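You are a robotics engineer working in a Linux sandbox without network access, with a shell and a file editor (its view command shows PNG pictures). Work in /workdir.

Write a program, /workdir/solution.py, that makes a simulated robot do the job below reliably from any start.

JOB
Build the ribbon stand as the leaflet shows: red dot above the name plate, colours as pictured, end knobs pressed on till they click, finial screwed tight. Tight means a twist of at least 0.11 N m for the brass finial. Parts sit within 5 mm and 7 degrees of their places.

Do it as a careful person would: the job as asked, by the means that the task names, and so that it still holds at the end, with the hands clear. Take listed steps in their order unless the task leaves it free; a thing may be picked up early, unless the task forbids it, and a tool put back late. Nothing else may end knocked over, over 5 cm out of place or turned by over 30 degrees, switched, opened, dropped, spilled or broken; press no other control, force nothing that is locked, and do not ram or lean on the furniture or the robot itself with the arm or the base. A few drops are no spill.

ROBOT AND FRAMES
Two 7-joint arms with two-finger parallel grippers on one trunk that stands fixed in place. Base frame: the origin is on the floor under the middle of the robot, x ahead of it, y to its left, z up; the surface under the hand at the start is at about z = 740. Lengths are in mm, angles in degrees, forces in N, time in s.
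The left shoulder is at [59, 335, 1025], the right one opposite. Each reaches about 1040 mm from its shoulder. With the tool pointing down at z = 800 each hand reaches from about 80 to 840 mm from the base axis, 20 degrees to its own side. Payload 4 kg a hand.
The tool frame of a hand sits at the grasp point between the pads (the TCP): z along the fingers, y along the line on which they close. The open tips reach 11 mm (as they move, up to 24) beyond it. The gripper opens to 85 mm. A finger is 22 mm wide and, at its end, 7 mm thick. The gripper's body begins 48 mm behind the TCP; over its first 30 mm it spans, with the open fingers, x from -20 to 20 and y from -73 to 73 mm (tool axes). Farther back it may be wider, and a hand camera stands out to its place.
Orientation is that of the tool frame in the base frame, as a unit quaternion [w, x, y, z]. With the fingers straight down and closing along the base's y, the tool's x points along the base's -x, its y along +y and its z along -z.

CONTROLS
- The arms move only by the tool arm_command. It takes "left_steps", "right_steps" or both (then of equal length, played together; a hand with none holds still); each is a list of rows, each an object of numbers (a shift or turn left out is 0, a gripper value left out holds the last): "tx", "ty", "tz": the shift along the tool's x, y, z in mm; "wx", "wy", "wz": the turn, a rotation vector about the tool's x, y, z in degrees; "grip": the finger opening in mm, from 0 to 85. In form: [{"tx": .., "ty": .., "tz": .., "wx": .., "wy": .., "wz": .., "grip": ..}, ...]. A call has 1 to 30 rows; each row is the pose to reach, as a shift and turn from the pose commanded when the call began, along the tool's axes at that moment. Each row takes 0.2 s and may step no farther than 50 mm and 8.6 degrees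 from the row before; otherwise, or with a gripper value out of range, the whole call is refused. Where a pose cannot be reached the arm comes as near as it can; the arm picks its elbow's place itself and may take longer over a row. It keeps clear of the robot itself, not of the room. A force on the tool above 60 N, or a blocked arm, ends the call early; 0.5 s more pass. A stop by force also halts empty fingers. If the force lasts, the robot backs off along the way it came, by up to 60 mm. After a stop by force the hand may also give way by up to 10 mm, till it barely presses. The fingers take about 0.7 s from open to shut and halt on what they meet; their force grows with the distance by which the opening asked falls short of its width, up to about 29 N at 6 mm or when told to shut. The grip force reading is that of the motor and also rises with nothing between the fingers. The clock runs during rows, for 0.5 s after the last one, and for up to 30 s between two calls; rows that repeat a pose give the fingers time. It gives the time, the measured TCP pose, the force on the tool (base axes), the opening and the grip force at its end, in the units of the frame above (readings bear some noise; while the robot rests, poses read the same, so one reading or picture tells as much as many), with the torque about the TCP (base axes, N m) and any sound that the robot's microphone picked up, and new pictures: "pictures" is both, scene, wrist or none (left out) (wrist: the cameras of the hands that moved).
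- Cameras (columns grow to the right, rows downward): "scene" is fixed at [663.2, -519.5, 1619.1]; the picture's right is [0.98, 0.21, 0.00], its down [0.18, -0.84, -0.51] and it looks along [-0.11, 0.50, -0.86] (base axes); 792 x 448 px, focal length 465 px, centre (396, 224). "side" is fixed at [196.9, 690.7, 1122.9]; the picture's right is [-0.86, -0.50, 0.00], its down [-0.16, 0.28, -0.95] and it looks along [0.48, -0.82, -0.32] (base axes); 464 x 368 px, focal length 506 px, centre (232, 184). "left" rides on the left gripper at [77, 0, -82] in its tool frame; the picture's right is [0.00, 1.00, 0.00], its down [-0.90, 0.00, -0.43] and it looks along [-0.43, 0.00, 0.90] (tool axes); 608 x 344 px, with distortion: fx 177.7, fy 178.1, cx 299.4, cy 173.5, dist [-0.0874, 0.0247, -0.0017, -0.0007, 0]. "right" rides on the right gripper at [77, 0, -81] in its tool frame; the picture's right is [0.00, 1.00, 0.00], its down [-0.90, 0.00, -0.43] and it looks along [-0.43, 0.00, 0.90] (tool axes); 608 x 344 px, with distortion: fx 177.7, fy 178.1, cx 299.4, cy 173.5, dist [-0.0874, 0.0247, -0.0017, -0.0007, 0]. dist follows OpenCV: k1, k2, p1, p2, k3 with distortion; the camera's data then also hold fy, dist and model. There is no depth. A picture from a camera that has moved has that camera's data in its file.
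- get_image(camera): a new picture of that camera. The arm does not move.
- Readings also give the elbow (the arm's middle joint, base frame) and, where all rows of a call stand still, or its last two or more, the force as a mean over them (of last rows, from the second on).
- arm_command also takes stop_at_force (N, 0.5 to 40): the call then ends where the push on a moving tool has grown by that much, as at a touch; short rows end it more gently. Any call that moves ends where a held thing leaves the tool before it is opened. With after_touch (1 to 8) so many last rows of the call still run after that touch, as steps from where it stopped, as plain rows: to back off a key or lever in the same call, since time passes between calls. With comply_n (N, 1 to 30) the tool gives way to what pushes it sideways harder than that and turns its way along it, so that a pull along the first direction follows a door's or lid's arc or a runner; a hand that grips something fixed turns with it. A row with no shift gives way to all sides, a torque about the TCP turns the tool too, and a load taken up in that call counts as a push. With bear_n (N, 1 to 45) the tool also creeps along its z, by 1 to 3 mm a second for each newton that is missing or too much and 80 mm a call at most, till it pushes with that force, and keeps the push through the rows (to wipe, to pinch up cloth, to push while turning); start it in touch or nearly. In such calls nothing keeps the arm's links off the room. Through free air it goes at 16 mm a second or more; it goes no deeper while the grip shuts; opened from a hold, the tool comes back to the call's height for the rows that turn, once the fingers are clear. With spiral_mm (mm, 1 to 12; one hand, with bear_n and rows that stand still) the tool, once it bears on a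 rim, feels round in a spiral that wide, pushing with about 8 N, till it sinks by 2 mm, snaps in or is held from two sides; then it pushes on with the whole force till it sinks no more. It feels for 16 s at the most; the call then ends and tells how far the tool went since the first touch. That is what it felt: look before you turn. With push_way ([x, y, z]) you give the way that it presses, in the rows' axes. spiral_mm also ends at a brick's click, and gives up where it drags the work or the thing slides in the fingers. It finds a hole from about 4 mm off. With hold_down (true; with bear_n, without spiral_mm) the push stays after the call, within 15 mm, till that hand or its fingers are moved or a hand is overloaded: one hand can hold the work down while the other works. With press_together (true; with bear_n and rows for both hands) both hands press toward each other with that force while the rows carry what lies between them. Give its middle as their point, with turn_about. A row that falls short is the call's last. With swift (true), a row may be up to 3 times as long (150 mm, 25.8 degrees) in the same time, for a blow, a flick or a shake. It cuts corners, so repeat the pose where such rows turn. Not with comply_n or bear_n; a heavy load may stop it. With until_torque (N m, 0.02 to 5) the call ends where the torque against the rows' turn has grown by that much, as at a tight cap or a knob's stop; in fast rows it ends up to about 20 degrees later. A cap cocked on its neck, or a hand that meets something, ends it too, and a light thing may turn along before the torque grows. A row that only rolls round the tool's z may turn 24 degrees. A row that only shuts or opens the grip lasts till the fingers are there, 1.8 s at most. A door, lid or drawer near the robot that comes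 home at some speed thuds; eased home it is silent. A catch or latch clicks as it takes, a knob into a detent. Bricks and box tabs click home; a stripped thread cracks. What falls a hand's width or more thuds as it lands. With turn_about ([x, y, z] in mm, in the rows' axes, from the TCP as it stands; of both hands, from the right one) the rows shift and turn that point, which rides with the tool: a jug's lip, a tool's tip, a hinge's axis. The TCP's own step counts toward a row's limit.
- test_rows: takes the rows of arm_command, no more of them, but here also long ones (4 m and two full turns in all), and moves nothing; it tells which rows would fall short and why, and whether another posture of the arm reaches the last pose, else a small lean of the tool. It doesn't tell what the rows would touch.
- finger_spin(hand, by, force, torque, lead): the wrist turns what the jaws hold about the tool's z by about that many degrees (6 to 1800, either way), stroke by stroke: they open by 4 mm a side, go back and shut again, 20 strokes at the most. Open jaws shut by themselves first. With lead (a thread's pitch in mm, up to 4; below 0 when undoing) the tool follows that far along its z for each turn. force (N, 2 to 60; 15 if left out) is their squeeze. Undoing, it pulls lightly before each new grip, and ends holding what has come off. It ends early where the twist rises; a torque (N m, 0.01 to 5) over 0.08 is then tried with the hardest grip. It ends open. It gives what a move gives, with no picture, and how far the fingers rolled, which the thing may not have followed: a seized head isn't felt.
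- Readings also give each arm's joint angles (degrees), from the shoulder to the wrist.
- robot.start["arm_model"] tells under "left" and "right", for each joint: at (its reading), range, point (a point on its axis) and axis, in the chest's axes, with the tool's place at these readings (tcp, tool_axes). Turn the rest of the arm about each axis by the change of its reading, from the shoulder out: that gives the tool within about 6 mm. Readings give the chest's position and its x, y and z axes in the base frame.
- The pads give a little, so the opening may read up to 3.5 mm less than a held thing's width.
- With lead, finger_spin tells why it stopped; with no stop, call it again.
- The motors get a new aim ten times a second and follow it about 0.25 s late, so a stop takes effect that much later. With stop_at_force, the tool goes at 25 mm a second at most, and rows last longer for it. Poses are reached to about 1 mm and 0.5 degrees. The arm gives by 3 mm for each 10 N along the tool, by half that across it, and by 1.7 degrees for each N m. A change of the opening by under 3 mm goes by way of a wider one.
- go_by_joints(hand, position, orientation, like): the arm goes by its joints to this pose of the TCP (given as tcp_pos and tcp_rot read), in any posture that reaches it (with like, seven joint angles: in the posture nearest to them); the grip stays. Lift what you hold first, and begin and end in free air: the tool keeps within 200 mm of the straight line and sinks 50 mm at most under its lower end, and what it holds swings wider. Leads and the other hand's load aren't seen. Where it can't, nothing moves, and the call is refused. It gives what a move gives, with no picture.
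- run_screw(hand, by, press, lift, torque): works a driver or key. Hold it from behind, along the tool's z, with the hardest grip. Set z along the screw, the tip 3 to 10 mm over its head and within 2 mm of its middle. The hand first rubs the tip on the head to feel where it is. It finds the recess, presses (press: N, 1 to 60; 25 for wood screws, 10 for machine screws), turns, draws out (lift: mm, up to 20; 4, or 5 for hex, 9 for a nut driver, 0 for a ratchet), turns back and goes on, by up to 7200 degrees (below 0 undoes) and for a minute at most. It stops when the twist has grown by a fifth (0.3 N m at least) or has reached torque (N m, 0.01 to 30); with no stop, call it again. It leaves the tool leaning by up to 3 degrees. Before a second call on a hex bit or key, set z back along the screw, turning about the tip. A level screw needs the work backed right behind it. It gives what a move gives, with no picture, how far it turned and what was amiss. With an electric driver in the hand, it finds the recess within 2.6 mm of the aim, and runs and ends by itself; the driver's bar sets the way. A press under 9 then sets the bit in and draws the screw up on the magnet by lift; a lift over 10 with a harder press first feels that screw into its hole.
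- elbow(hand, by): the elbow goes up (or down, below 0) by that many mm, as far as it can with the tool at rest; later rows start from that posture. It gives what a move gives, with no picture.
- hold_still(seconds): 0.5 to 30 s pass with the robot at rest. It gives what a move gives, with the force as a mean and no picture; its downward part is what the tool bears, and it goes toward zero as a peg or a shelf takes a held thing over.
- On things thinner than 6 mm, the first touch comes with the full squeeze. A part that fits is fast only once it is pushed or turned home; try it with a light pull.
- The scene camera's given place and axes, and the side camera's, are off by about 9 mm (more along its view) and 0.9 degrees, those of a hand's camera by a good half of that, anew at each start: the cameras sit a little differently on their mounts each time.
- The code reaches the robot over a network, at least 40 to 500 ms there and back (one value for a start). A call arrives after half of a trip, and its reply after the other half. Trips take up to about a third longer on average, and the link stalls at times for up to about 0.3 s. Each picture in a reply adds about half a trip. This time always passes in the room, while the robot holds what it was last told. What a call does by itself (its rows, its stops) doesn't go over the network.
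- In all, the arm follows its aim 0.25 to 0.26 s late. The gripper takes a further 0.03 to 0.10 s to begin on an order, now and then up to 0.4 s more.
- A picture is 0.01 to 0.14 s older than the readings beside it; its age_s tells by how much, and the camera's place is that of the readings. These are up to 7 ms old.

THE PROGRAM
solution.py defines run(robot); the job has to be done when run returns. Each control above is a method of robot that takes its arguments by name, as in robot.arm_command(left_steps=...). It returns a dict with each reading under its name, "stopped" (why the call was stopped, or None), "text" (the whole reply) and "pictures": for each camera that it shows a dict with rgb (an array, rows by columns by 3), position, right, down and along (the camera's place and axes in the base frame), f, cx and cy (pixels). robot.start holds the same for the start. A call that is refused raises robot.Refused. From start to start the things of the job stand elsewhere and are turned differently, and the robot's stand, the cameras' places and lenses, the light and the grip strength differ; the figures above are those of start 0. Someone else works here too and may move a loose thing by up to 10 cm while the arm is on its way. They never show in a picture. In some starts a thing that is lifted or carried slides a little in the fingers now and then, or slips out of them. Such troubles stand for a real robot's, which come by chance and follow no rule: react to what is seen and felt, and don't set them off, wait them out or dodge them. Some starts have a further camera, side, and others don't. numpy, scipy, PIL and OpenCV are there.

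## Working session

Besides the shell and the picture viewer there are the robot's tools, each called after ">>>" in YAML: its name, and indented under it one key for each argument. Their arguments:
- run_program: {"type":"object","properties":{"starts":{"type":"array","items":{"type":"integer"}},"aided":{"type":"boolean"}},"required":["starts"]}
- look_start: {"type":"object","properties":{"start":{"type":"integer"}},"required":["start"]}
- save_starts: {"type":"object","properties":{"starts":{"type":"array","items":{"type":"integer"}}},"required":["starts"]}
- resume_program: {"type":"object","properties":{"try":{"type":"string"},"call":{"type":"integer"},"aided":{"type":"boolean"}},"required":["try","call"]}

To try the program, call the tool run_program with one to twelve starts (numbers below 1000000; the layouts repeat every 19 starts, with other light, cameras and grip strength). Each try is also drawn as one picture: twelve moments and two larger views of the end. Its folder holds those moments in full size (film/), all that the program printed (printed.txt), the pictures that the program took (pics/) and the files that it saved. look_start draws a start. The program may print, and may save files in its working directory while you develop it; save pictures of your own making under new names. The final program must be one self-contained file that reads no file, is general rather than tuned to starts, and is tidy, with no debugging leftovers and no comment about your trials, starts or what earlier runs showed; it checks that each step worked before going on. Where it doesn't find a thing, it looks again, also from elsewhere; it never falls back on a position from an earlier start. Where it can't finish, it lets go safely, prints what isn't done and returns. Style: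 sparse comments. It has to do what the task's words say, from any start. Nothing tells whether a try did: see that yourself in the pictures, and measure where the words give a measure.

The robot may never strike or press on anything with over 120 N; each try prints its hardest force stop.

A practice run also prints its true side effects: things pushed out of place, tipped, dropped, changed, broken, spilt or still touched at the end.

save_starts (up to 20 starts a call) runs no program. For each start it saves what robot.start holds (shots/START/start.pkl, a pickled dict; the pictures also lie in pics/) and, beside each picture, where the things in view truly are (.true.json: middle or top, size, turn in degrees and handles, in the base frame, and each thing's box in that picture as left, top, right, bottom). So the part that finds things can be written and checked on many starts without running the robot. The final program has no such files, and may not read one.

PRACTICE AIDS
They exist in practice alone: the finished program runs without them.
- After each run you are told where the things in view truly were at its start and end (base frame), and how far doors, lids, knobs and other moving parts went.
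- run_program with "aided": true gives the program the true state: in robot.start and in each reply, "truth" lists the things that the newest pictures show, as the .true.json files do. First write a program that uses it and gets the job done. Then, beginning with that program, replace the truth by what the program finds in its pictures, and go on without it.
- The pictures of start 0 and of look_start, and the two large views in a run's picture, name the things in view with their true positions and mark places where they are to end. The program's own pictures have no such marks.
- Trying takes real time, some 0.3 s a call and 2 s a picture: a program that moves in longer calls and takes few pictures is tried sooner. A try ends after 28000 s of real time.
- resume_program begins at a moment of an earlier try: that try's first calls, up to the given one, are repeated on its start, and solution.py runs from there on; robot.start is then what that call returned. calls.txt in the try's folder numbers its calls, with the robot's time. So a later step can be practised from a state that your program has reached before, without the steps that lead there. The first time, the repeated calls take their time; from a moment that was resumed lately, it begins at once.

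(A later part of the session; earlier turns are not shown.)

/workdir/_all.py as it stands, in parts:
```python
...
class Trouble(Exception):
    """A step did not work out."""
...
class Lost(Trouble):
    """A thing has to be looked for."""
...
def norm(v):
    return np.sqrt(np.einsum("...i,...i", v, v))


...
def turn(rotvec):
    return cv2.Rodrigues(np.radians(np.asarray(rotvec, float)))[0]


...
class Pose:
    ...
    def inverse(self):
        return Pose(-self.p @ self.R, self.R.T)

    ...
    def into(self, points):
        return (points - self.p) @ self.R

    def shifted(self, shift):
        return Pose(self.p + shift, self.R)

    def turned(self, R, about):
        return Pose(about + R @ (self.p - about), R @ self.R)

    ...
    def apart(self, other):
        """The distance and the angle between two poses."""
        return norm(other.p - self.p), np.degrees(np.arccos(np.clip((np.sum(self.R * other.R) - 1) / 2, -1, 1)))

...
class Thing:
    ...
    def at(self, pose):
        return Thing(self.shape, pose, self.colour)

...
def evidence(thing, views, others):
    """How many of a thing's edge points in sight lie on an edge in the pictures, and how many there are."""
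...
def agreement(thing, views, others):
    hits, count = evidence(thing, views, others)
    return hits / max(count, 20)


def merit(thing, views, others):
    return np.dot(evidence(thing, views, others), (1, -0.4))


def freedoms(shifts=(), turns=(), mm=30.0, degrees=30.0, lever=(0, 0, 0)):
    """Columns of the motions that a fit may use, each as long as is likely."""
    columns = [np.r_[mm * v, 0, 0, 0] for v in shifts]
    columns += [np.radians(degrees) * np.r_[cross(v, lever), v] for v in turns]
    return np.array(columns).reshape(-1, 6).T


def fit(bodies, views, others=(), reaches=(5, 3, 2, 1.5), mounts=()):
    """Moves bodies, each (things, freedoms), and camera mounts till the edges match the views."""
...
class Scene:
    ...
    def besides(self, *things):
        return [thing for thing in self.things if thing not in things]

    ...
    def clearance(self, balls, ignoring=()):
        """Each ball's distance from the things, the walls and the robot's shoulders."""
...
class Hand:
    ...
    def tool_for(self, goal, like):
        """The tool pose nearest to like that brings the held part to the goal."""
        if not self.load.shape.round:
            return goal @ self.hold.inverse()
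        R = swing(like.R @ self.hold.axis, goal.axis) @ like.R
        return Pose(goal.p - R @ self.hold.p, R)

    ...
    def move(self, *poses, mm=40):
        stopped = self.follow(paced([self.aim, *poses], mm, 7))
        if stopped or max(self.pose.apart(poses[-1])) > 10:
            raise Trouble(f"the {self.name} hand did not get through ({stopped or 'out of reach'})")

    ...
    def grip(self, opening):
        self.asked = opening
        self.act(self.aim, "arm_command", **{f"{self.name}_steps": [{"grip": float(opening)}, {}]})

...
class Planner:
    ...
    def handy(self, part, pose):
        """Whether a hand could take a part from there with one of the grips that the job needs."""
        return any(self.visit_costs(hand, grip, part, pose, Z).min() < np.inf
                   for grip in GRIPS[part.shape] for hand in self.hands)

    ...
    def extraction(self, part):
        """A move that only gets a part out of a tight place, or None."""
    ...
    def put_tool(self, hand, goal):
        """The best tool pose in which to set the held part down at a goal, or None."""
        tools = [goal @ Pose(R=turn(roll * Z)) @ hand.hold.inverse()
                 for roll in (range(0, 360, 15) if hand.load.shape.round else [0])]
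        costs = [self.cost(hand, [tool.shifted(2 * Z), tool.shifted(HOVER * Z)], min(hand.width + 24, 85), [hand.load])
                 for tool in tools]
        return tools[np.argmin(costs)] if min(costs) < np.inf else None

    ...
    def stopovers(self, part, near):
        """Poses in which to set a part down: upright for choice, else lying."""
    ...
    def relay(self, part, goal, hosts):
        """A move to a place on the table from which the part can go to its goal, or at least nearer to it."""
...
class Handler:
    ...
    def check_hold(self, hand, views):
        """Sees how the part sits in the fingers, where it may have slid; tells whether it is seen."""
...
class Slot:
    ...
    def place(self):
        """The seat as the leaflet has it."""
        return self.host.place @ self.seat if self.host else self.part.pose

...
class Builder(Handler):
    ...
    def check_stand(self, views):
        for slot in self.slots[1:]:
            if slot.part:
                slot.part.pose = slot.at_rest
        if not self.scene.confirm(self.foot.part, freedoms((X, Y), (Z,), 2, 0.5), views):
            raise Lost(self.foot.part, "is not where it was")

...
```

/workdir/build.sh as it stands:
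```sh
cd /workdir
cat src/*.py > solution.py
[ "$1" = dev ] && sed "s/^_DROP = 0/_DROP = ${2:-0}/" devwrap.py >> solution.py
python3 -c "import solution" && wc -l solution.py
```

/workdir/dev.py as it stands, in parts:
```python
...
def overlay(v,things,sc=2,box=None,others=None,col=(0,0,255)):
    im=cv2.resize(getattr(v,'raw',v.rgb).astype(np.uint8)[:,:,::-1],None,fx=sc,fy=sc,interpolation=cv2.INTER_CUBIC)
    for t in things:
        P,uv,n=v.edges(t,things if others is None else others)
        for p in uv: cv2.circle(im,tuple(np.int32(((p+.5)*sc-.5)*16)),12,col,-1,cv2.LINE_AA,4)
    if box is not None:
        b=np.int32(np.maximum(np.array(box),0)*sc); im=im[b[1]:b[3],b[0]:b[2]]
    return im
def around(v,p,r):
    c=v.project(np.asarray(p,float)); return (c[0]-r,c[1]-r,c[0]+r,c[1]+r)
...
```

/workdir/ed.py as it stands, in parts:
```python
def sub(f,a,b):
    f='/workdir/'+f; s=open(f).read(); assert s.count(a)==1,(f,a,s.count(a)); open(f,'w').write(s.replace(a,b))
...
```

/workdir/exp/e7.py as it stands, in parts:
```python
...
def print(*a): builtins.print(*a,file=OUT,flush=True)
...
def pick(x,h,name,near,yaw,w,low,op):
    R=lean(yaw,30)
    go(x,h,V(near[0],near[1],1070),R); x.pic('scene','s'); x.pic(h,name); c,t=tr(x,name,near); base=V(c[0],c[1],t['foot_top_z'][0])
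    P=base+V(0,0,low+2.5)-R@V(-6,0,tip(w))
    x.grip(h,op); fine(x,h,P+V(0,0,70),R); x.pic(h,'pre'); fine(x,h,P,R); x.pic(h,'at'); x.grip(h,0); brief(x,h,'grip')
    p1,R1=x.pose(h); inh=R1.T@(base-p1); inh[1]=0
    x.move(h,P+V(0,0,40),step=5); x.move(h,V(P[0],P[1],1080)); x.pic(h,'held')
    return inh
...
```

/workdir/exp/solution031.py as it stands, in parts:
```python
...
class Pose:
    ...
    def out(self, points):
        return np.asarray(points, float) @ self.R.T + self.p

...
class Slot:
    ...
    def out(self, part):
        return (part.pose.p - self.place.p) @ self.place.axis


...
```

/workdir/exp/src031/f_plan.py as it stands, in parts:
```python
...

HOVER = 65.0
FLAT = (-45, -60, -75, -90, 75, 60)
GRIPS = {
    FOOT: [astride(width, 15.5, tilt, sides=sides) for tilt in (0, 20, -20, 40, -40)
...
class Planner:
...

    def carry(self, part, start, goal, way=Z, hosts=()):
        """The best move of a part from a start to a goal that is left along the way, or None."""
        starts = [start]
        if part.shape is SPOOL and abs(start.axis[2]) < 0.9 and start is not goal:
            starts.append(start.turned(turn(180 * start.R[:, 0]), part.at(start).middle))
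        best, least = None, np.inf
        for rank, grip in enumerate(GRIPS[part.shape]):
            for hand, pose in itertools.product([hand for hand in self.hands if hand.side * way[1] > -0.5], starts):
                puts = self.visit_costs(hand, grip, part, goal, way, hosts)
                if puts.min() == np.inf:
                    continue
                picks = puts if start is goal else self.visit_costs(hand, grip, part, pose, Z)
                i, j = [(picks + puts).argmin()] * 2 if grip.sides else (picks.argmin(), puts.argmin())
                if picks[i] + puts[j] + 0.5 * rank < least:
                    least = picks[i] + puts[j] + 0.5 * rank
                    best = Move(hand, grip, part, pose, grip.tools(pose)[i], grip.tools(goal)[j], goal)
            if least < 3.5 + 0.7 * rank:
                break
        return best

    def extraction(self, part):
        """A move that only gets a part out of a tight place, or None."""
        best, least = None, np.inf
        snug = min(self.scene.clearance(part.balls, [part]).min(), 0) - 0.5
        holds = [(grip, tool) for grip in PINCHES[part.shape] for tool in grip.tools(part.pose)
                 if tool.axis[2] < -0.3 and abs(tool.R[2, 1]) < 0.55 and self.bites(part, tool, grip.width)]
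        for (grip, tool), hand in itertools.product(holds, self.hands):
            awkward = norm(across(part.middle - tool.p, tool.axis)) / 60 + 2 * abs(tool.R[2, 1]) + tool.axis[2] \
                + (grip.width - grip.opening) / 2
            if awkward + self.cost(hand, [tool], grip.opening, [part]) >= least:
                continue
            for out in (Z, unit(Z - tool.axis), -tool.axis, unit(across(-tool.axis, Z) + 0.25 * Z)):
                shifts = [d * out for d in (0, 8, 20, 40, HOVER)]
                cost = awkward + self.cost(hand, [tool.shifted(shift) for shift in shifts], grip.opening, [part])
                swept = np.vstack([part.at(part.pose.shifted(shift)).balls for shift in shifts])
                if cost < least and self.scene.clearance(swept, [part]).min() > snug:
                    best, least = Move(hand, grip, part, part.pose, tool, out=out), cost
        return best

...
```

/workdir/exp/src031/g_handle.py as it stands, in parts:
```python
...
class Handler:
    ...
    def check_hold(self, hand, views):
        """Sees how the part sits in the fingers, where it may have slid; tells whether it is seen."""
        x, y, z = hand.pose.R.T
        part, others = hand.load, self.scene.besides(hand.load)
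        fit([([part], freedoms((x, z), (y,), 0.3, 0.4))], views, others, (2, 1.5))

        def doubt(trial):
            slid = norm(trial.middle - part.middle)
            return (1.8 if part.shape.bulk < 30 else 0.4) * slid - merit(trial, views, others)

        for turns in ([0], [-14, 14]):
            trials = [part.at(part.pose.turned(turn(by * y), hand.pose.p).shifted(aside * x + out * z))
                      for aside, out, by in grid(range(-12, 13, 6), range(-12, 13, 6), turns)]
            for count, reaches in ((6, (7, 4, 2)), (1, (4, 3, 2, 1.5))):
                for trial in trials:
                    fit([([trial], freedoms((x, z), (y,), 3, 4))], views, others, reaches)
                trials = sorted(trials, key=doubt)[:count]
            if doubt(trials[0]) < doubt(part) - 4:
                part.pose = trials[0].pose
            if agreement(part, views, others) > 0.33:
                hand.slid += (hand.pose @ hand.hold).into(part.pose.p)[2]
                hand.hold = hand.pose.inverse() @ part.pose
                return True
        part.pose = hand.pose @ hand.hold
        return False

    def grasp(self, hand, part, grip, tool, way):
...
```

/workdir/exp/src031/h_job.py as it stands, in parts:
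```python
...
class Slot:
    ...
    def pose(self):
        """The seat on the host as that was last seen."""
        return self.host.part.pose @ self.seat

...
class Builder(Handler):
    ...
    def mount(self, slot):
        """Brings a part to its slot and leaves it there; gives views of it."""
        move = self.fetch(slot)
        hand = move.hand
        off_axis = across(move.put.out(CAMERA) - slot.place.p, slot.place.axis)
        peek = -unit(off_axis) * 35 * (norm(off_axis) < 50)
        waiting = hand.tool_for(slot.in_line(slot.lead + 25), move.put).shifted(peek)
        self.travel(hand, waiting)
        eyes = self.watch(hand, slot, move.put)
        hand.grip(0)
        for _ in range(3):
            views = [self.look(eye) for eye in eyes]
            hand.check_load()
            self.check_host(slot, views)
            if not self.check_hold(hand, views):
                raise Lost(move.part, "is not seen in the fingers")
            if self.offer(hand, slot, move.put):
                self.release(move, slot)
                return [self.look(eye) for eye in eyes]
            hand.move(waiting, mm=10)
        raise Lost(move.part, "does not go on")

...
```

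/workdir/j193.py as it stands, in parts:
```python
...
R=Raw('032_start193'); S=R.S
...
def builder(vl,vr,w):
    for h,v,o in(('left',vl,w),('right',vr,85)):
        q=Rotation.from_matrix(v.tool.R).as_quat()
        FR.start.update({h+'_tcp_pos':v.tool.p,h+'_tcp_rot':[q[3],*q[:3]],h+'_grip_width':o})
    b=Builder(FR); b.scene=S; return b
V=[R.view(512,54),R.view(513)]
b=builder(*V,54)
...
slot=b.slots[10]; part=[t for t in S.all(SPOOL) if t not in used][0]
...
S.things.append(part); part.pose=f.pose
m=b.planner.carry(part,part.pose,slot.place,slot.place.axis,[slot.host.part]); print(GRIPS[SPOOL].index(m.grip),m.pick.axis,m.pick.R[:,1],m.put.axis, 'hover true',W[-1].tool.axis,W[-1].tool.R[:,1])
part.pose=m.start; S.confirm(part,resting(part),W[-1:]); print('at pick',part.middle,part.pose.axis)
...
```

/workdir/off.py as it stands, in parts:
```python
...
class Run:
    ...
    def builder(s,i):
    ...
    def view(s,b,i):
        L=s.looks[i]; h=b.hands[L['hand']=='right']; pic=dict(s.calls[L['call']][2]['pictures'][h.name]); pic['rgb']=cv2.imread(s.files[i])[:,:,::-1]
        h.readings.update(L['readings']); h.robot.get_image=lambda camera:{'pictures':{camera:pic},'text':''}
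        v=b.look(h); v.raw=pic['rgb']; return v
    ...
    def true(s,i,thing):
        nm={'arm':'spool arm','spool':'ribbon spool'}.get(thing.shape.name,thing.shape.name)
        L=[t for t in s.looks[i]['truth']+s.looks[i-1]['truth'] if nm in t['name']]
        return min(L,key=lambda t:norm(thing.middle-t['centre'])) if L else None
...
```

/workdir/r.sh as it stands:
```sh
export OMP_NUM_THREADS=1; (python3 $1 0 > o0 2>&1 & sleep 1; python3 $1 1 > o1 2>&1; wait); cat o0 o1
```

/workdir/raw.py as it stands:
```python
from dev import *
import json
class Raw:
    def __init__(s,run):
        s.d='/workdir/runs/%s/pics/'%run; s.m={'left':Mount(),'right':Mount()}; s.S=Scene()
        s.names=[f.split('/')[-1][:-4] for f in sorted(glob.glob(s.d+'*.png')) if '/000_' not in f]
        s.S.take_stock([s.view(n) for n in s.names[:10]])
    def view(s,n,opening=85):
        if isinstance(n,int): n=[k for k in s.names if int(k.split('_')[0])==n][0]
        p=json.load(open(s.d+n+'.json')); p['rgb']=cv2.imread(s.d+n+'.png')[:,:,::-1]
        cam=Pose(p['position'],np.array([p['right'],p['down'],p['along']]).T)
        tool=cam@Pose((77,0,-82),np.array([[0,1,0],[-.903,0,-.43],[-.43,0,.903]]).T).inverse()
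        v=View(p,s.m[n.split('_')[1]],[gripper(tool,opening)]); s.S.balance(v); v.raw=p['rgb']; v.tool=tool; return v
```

```bash
cd /workdir && cat ed.py && ls src && python3 - <<'E'
from ed import *
sub('src/g_handle.py','''        fit([([part], freedoms((x, z), (y,), 0.3, 0.4))], views, others, (2, 1.5))

        def doubt(trial):
            slid = norm(trial.middle - part.middle)
            return (1.8 if part.shape.bulk < 30 else 0.4) * slid - merit(trial, views, others)

        for turns in ([0], [-14, 14]):
            trials = [part.at(part.pose.turned(turn(by * y), hand.pose.p).shifted(aside * x + out * z))
''','''        fit([([part], freedoms((x, z), (y,), 0.3, 0.4))], views, others, (2, 1.5))
        unmoved = part.at(part.pose)

        def doubt(trial):
            slid = norm(trial.middle - unmoved.middle) + 0.2 * trial.pose.apart(unmoved.pose)[1]
            return (1.8 if part.shape.bulk < 30 else 0.4) * slid - merit(trial, views, others)

        for turns in ([0], [-14, 14], [-28, 28]):
            trials = [part.at(unmoved.pose.turned(turn(by * y), hand.pose.p).shifted(aside * x + out * z))
''')
sub('src/g_handle.py','''            if agreement(part, views, others) > 0.33:
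                hand.slid += (hand.pose @ hand.hold).into(part.pose.p)[2]
                hand.hold = hand.pose.inverse() @ part.pose
                return True
        part.pose = hand.pose @ hand.hold
        return False
''','''            if agreement(part, views, others) > 0.5:
                break
        seen = agreement(part, views, others) > 0.33
        if seen:
            hand.slid += (hand.pose @ hand.hold).into(part.pose.p)[2]
            hand.hold = hand.pose.inverse() @ part.pose
        part.pose = hand.pose @ hand.hold
        return seen
''')
sub('src/f_plan.py','''    def carry(self, part, start, goal, way=Z, hosts=()):
        """The best move of a part from a start to a goal that is left along the way, or None."""
        starts = [start]
''','''    def comes_out(self, part, start, out):
        """Whether a part can be drawn from there in that direction without meeting anything."""
        gaps = [self.scene.clearance(part.at(start.shifted(d * out)).balls, (part, part.host)).min() for d in DRAWS]
        return min(gaps) > min(gaps[0], 0) - 0.5

    def carry(self, part, start, goal, way=Z, hosts=()):
        """The best move of a part from a start to a goal that is left along the way, or None."""
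        if start is not goal and not self.comes_out(part, start, Z):
            return None
        starts = [start]
''')
sub('src/f_plan.py','''        snug = min(self.scene.clearance(part.balls, [part]).min(), 0) - 0.5
''','')
sub('src/f_plan.py','''                shifts = [d * out for d in (0, 8, 20, 40, HOVER)]
                cost = awkward + self.cost(hand, [tool.shifted(shift) for shift in shifts], grip.opening, [part])
                swept = np.vstack([part.at(part.pose.shifted(shift)).balls for shift in shifts])
                if cost < least and self.scene.clearance(swept, [part]).min() > snug:
''','''                cost = awkward + self.cost(hand, [tool.shifted(d * out) for d in DRAWS], grip.opening, [part])
                if cost < least and self.comes_out(part, part.pose, out):
''')
sub('src/f_plan.py','''HOVER = 65.0
''','''HOVER = 65.0
DRAWS = (0, 8, 20, 40, HOVER)
''')
sub('src/h_job.py','''                raise Lost(move.part, "is not seen in the fingers")
''','''                raise Lost(move.part, "is not seen in the fingers")
            tool = hand.tool_for(slot.place, move.put)
            if tool.apart(move.put)[1] > 10 and \\
                    self.planner.cost(hand, [tool], move.grip.opening, (move.part, slot.host.part)) == np.inf:
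                raise Trouble(f"the {move.part} has turned in the fingers")
''')
E
python3 j193.py; cat cover.py
```

```text
def sub(f,a,b):
    f='/workdir/'+f; s=open(f).read(); assert s.count(a)==1,(f,a,s.count(a)); open(f,'w').write(s.replace(a,b))
def between(f,a,b,new):
    f='/workdir/'+f; s=open(f).read(); i=s.index(a); j=s.index(b,i); open(f,'w').write(s[:i]+new+s[j:])
a_core.py
b_shapes.py
c_view.py
d_find.py
e_arm.py
f_plan.py
g_handle.py
h_job.py
lying [526.19  66.26 766.69] [-0. -0.  1.] 0.9506579
0 [-0.04 -0.5  -0.87] [-1.    0.09 -0.  ] [-0.01 -0.87 -0.5 ] hover true [-0.13 -0.76 -0.63] [-0.98  0.18 -0.02]
at pick [526.67  66.24 766.69] [-0. -0.  1.]
believed [526.91 113.41 898.7 ] [0.02 1.   0.02] 0.19685777
seen True [526.9  112.5  897.83] [ 0.01  0.9  -0.44] 0.8737568 (np.float64(5.996595243748675), np.float64(26.992723905097627))
free [526.72 112.48 897.83] [ 0.03  0.9  -0.44] 0.86366856 (np.float64(0.4048728028669595), np.float64(0.8726146591111542))
arm [524.35  -6.57 934.38] [ 0.02  1.   -0.02] line [525.88  75.4  932.71] [0.01 1.   0.02]
from off import *
k=int(sys.argv[1]); rng=np.random.default_rng(k); res=collections.Counter(); bad=[]
for d in (runs('013')+['/workdir/runs/016_start%d'%s for s in(1,3,9,12,16,13)])[k::2]:
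    R=Run(d); seen=set()
    for i,(who,slot) in R.who.items():
        if who!='mount' or slot in seen or slot in('foot','post'): continue
        seen.add(slot); b=R.builder(i); H=[h for h in b.hands if h.load]
        if not H: continue
        part=H[0].load; H[0].load=None; S=b.scene; j=max(j for j in R.who if j<i and R.who[j][0]=='pick_up')
        a=vec(*R.looks[j]['readings'][H[0].name+'_tcp_pos']); e=part.middle; others=S.besides(part)
        for rep in range(2):
          for _ in range(50):
            p=(a+rng.random()*(e-a)+rng.normal(0,55,3))*(1,1,0); sh=part.shape
            lying=rng.random()<{ARM:1,FINIAL:1,KNOB:.5,SPOOL:.35}[sh]
            rest=[r for r in sh.rests if (abs(r.axis[2])<.9)==lying][-1]
            part.pose=Pose(p,turn(rng.uniform(0,360)*Z))@rest; g=ground(part.middle,others)
            if g not in(0,12,30): continue
            part.pose=part.pose.shifted(g*Z)
            gap=lambda:min(o.distance(part.balls[:,:3]+(.6*Z)).min() for o in others)
            if gap()<0 or S.table.inside(p)<10: continue
            if lying and g==0 and sh is not FINIAL:
                step=2*cross(part.pose.axis,Z)
                for _ in range(int(rng.exponential(25))):
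                    part.pose=part.pose.shifted(step)
                    if gap()<0 or S.table.inside(part.middle)<10: part.pose=part.pose.shifted(-step); break
            break
          std=any(b.planner.visit_costs(h,g_,part,part.pose,Z).min()<np.inf for g_ in GRIPS[sh] for h in b.hands)
          r='std' if std else 'ext' if b.planner.extraction(part) else 'NONE'; res[sh.name,r]+=1
          if r=='NONE':
              f=b.foot.part; bad.append((d,i,sh.name,part.pose.p,part.pose.R)); print(d[-8:],sh.name,(part.middle-f.pose.p).round(),part.pose.axis.round(1),str(min(others,key=lambda o:o.distance(part.middle))),'leaf %.0f'%S.one(LEAFLET).distance(part.middle))
print(sorted(res.items())); pickle.dump(bad,open('/tmp/bad%d.pkl'%k,'wb'))
```

```bash
cd /workdir && cat > j193b.py <<'E'
exec(open('j193.py').read().split("m=b.planner.carry")[0].replace("b.scene=S;","b.scene=b.planner.scene=S;"))
P=b.planner; t=time.process_time()
print(P.comes_out(part,part.pose,Z),P.carry(part,part.pose,slot.place,slot.place.axis,[slot.host.part]),P.relay(part,slot.place,[slot.host.part]))
m=P.extraction(part); print(m and (m.hand.name,m.grip.width,m.pick.axis,m.pick.R[:,1],m.out),time.process_time()-t)
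if m:
    h=m.hand; h.load=part; h.hold=m.pick.inverse()@part.pose; h.width=56
    for g in P.stopovers(part,(part.middle + (450, 150 * h.side, 0)) / 2)[:6]: print(g.p,g.axis,P.handy(part,g),bool(P.put_tool(h,g)))
E
python3 j193b.py
```

```text
lying [526.19  66.26 766.69] [-0. -0.  1.] 0.9506579
False None None
('left', 56, array([-0.34, -0.48, -0.81]), array([ 0.82, -0.58,  0.  ]), array([0.34, 0.48, 0.81])) 0.515173684999997
[310. 186. 740.] [0. 0. 1.] True True
[590. 306. 740.] [0. 0. 1.] True True
[370. -94. 740.] [0. 0. 1.] True True
[310. 246. 740.] [0. 0. 1.] True True
[430. 346. 740.] [0. 0. 1.] True True
[550. 346. 740.] [0. 0. 1.] True True
```

```bash
cd /workdir && (time sh r.sh hold.py) 2>&1 | cut -c1-900 | tail -30
```

```text
017_start17 57 post 1 True r 9 across 2.8 along -7.9 ag 0.62
017_start17 467 knob 1 True r 7 across 2.3 along -1.6 ag 0.68
{('arm', 0, 2): '27/27', ('arm', 1, 2): '27/27', ('finial', 0, 2): '9/9', ('finial', 1, 2): '9/9', ('knob', 0, 1): '4/4', ('knob', 0, 2): '21/21', ('knob', 1, 1): '4/4', ('knob', 1, 2): '20/21', ('post', 0, 1): '2/2', ('post', 0, 2): '12/12', ('post', 1, 1): '2/2', ('post', 1, 2): '8/9', ('spool', 0, 2): '28/28', ('spool', 1, 2): '27/27'} 0.70 s each
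016_start12 528 knob 1 True r 10 across 0.0 along -7.8 ag 0.72
017_start16 82 finial 1 True r 8 across 3.3 along -0.0 ag 0.51
017_start16 183 arm 1 True r 6 across 10.7 along -0.6 ag 0.56
017_start4 374 knob 0 True r 0 across 1.0 along 16.6 ag 0.53
017_start4 386 knob 0 True r 0 across 1.2 along 16.9 ag 0.47
017_start4 431 knob 1 True r 12 across 0.8 along 8.6 ag 0.50
{('arm', 0, 2): '32/32', ('arm', 1, 2): '31/32', ('finial', 0, 2): '7/7', ('finial', 1, 2): '6/7', ('knob', 0, 1): '1/3', ('knob', 0, 2): '23/25', ('knob', 1, 1): '1/2', ('knob', 1, 2): '20/22', ('post', 0, 1): '0/1', ('post', 0, 2): '8/8', ('post', 1, 1): '0/1', ('post', 1, 2): '8/8', ('spool', 0, 1): '1/1', ('spool', 0, 2): '24/24', ('spool', 1, 1): '1/1', ('spool', 1, 2): '24/24'} 0.75 s each

real	2m31.263s
user	4m49.466s
sys	0m0.533s
```

```bash
cd /workdir && mv src src_new && cp -r exp/src031 src && (sh r.sh hold.py) 2>&1 | cut -c1-900 | tail -30; rm -r src && mv src_new src
```

```text
017_start17 57 post 1 True r 9 across 2.8 along -7.9 ag 0.62
017_start17 467 knob 1 True r 7 across 2.3 along -1.6 ag 0.68
{('arm', 0, 2): '27/27', ('arm', 1, 2): '27/27', ('finial', 0, 2): '9/9', ('finial', 1, 2): '9/9', ('knob', 0, 1): '4/4', ('knob', 0, 2): '21/21', ('knob', 1, 1): '3/4', ('knob', 1, 2): '20/21', ('post', 0, 1): '2/2', ('post', 0, 2): '12/12', ('post', 1, 1): '2/2', ('post', 1, 2): '8/9', ('spool', 0, 2): '28/28', ('spool', 1, 2): '27/27'} 0.67 s each
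016_start12 528 knob 1 True r 10 across 0.0 along -7.8 ag 0.72
017_start11 136 finial 1 True r 11 across 2.9 along -10.0 ag 0.48
017_start16 82 finial 1 True r 8 across 3.3 along -0.0 ag 0.51
017_start16 183 arm 1 True r 6 across 10.7 along -0.6 ag 0.56
017_start4 386 knob 0 True r 0 across 1.2 along 16.9 ag 0.47
017_start4 431 knob 1 True r 12 across 0.8 along 8.6 ag 0.50
{('arm', 0, 2): '32/32', ('arm', 1, 2): '31/32', ('finial', 0, 2): '7/7', ('finial', 1, 2): '5/7', ('knob', 0, 1): '1/3', ('knob', 0, 2): '24/25', ('knob', 1, 1): '1/2', ('knob', 1, 2): '20/22', ('post', 0, 1): '0/1', ('post', 0, 2): '8/8', ('post', 1, 1): '0/1', ('post', 1, 2): '8/8', ('spool', 0, 1): '1/1', ('spool', 0, 2): '24/24', ('spool', 1, 1): '1/1', ('spool', 1, 2): '24/24'} 0.67 s each
```

```bash
cd /workdir && grep -n " hold knob" runs/017_start4/dev.txt | cut -c1-150; cat > h4.py <<'E'
from off import *
R=Run('017_start4'); rows=[]
for n in (374,386):
    i=R.at(n); ids=[j for j in (i-1,i) if R.looks[j]['n']>=n-1]
    b=R.builder(i); V=[R.view(b,j) for j in ids]; h=[h for h in b.hands if h.load][0]; part=h.load; t=R.true(i,part); p0=part.at(part.pose)
    b.check_stand(V); O=b.scene.besides(part)
    b.check_hold(h,V); p1=part.at(part.pose)
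    p2=part.at(p0.pose.shifted(t['centre']-p0.middle)); x,y,z=h.pose.R.T; fit([([p2],freedoms((x,z),(y,),1,4))],V,O,(3,2,1.5))
    for p in (p0,p1,p2): print(n,p.middle-t['centre'],p.pose.apart(p0.pose)[1],t['tilt'],evidence(p,V,O),merit(p,V,O))
    rows+=[np.hstack([overlay(v,[p],4,np.round(around(v,p0.middle,32)),O+[p]) for v in V for p in (p0,p1,p2)])]
cv2.imwrite('m.png',np.vstack(rows))
E
python3 h4.py
```

```text
497: 362 1077.7 hold knob agree 0.47/67 moved 5.9 1.4 ERR [ 0.3 17.2 -1.2] yaw 2.0/-0.8 tilt 93/90.3
516: 374 1104.7 hold knob agree 0.53/67 moved 0.1 0.1 ERR [-0.3 17.6  0.8] yaw -1.0/-1.5 tilt 81/90.4
535: 386 1131.9 hold knob agree 0.47/67 moved 0.0 0.0 ERR [ 0.2 16.9  1. ] yaw -2.0/-2.5 tilt 79/90.6
556: 400 1171.7 hold knob agree 0.86/42 moved 6.5 0.4 ERR [ 0.6 -2.4 12.2] yaw 172.0/-105.0 tilt 15/0.1
597: 431 1247.3 hold knob agree 0.57/114 moved 1.1 0.0 ERR [-0.3 -0.7  0.5] yaw -175.0/179.9 tilt 89/89.0
636: 458 1314.2 hold knob agree 0.60/92 moved 0.2 0.1 ERR [-0.   0.6 -0.3] yaw -179.0/180.0 tilt 89/89.1
671: 482 1373.0 hold knob agree 0.54/112 moved 1.4 2.2 ERR [ 0.2 -1.1  0.8] yaw -1.0/-4.8 tilt 89/91.2
706: 506 1430.2 hold knob agree 0.39/98 moved 0.0 0.0 ERR [-0.1  0.6 -0.4] yaw -1.0/179.8 tilt 89/89.1
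374 [-0.28 16.68  0.66] 2.091309789151873e-06 81 (np.float32(31.479359), 66) 5.079358673095702
374 [-0.28 16.65  0.8 ] 0.057377821743571616 81 (np.float32(35.381092), 67) 8.581092071533202
374 [ 0.   -1.03  0.07] 8.837378902198646 81 (np.float32(92.77872), 117) 45.97871704101562
386 [ 0.16 16.93  1.03] 2.091309789151873e-06 79 (np.float32(33.184383), 67) 6.384383392333983
386 [ 0.16 16.93  0.99] 0.013018435101045884 79 (np.float32(31.208214), 67) 4.408213806152342
386 [0.   0.04 0.  ] 10.196405407755483 79 (np.float32(86.73465), 115) 40.734649658203125
```

View /workdir/m.png

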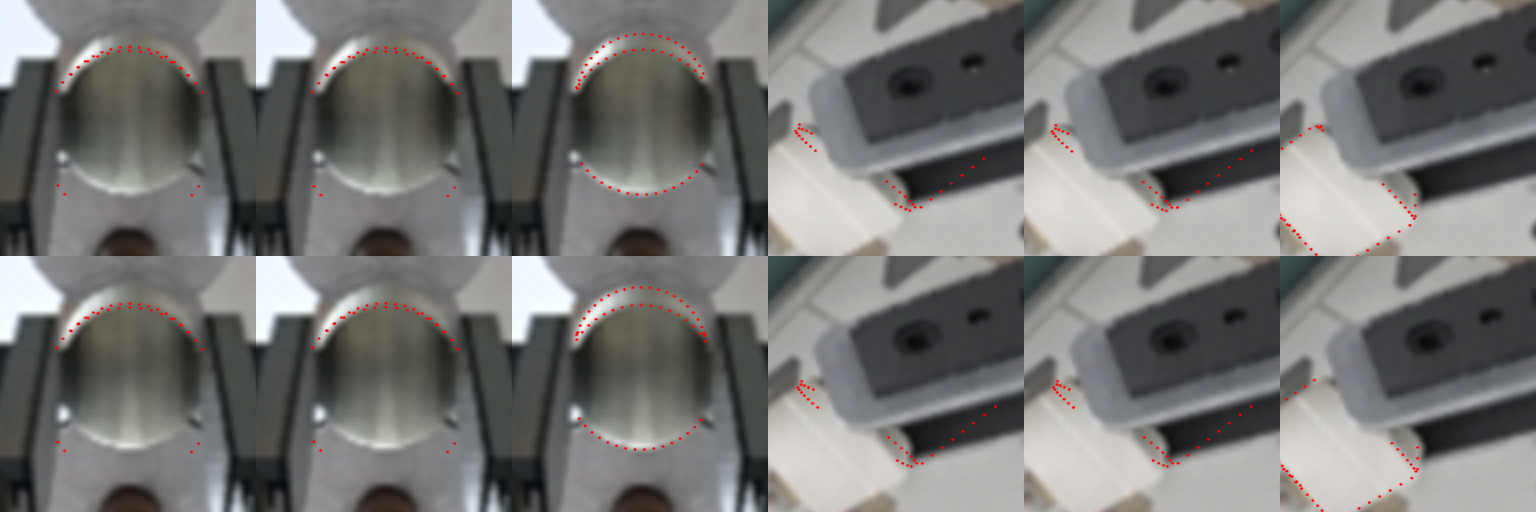

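```bash
cd /workdir && python3 - <<'E'
s=open('cover.py').read()
s=s.replace("r='std' if std else 'ext' if b.planner.extraction(part) else 'NONE'","free=b.planner.comes_out(part,part.pose,Z); r='std' if std and free else ('ext' if b.planner.extraction(part) else 'NONE')+('*' if std else '')").replace("if r=='NONE':","if r=='NONE*':")
open('cover2.py','w').write(s)
E
(time sh r.sh cover2.py) 2>&1 | cut -c1-700 | tail; sh r.sh mock.py | cut -c1-140
```

```text
[(('arm', 'NONE'), 1), (('arm', 'ext'), 17), (('arm', 'std'), 30), (('finial', 'NONE'), 1), (('finial', 'ext'), 5), (('finial', 'std'), 6), (('knob', 'NONE'), 1), (('knob', 'ext'), 5), (('knob', 'std'), 36), (('spool', 'NONE'), 1), (('spool', 'ext'), 1), (('spool', 'std'), 46)]
[(('arm', 'NONE'), 1), (('arm', 'ext'), 16), (('arm', 'std'), 29), (('finial', 'NONE'), 2), (('finial', 'std'), 10), (('knob', 'ext'), 5), (('knob', 'std'), 27), (('spool', 'ext*'), 1), (('spool', 'std'), 35)]

real	0m34.155s
user	1m3.371s
sys	0m0.104s
0 OK cpu 15 sim 922 calls 361 pics 89 Rfo3 v(597,-40,-90) Lpo0 Rfi0 Rar0 Lar0 Rar0 Lar0 Lsp0 Rsp0 Lsp0 Rsp0 Lkn0 Rkn0 Lkn0 Rkn0
2 OK cpu 12 sim 888 calls 344 pics 86 Lpo0 Rfi0 Lar0 Rar0 Lar0 Rar0 Rsp0 Lsp0 Rsp0 Lsp0 Rkn0 Lkn0 Rkn0 Lkn0
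4 OK cpu 13 sim 928 calls 364 pics 89 Lfo3 v(579,35,-90) Lpo0 Lfi0 Rar0 Lar0 Rar0 Lar0 Lsp0 Rsp0 Lsp0 Rsp0 Lkn0 Rkn0 Lkn0 Rkn0
6 OK cpu 15 sim 949 calls 369 pics 89 Lfo0 v(506,15,90) Lpo0 Lfi0 Lar0 Rar0 Lar0 Rar0 Rsp0 Lsp0 Rsp0 Lsp0 Rkn0 Lkn0 Rkn0 Lkn0
8 OK cpu 16 sim 961 calls 373 pics 86 Rpo0 Rfi0 Lar0 Rar1 Lar0 Rar1 Rsp1 Lsp0 Rsp1 Lsp0 Rkn3 Lkn0 Rkn3 Lkn0
10 OK cpu 14 sim 923 calls 359 pics 89 Lfo2 v(546,25,90) Lpo0 Rfi0 Lar0 Rar0 Lar0 Rar0 Rsp0 Lsp0 Rsp0 Lsp0 Rkn0 Lkn0 Rkn0 Lkn0
12 OK cpu 13 sim 912 calls 353 pics 86 Lpo0 Rfi0 Rar0 Lar0 Rar0 Lar0 Lsp1 Rsp0 Lsp0 Rsp0 Lkn0 Rkn0 Lkn0 Rkn0
14 OK cpu 13 sim 941 calls 353 pics 86 Lpo0 Rfi0 Lar0 Rar0 Lar1 Rar0 Rsp0 Lsp1 Rsp0 Lsp0 Rkn0 Lkn0 Rkn0 Lkn0
16 OK cpu 14 sim 902 calls 350 pics 86 Lpo3 Rfi0 Lar0 Rar0 Lar0 Rar0 Rsp0 Lsp0 Rsp0 Lsp0 Rkn0 Lkn0 Rkn0 Lkn0
1 OK cpu 12 sim 922 calls 356 pics 89 Lfo0 v(518,65,90) Lpo0 Rfi0 Lar0 Rar0 Lar1 Rar0 Rsp0 Lsp1 Rsp0 Lsp0 Rkn0 Lkn0 Rkn0 Lkn0
3 OK cpu 12 sim 958 calls 377 pics 89 Rpo0 Rfi0 Lar0 Rar0 Lar0 Rar0 Rsp0 Rsp0 v Lsp0 Rsp0 Lsp0 Rkn0 Lkn0 Rkn0 Lkn0
5 OK cpu 15 sim 964 calls 372 pics 89 Lfo0 v(487,16,-90) Rpo0 Lfi0 Rar0 Lar0 Rar0 Lar0 Lsp0 Rsp0 Lsp0 Rsp0 Lkn0 Rkn0 Lkn0 Rkn0
7 OK cpu 14 sim 914 calls 358 pics 89 Lfo0 v(581,112,-90) Lpo0 Lfi1 Rar0 Lar0 Rar0 Lar0 Lsp0 Rsp0 Lsp0 Rsp0 Lkn0 Rkn0 Lkn0 Rkn0
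9 OK cpu 13 sim 902 calls 349 pics 86 Lpo0 Lfi1 Rar0 Lar0 Rar0 Lar0 Lsp0 Rsp0 Lsp0 Rsp0 Lkn0 Rkn0 Lkn0 Rkn0
11 OK cpu 12 sim 898 calls 348 pics 86 Lpo0 Lfi1 Lar0 Rar0 Lar0 Rar0 Rsp0 Lsp0 Rsp0 Lsp0 Rkn0 Lkn0 Rkn0 Lkn0
13 OK cpu 14 sim 933 calls 366 pics 89 Lfo0 v(562,71,-90) Lpo2 Rfi0 Rar0 Lar0 Rar0 Lar0 Lsp0 Rsp0 Lsp0 Rsp0 Lkn0 Rkn0 Lkn0 Rkn0
15 OK cpu 14 sim 936 calls 364 pics 89 Rfo0 v(493,-43,-90) Lpo0 Rfi1 Rar0 Lar0 Rar0 Lar0 Lsp0 Rsp0 Lsp0 Rsp0 Lkn0 Rkn0 Lkn0 Rkn0
17 OK cpu 14 sim 923 calls 358 pics 89 Lfo2 v(595,44,90) Lpo0 Lfi0 Lar0 Rar0 Lar0 Rar0 Rsp0 Lsp0 Rsp0 Lsp0 Rkn0 Lkn0 Rkn0 Lkn0
```

```bash
cd /workdir && sh build.sh && awk 'length>120' solution.py | wc -l && cp -r src exp/src033 && cp solution.py exp/solution033.py
```

```text
1967 solution.py
0
```

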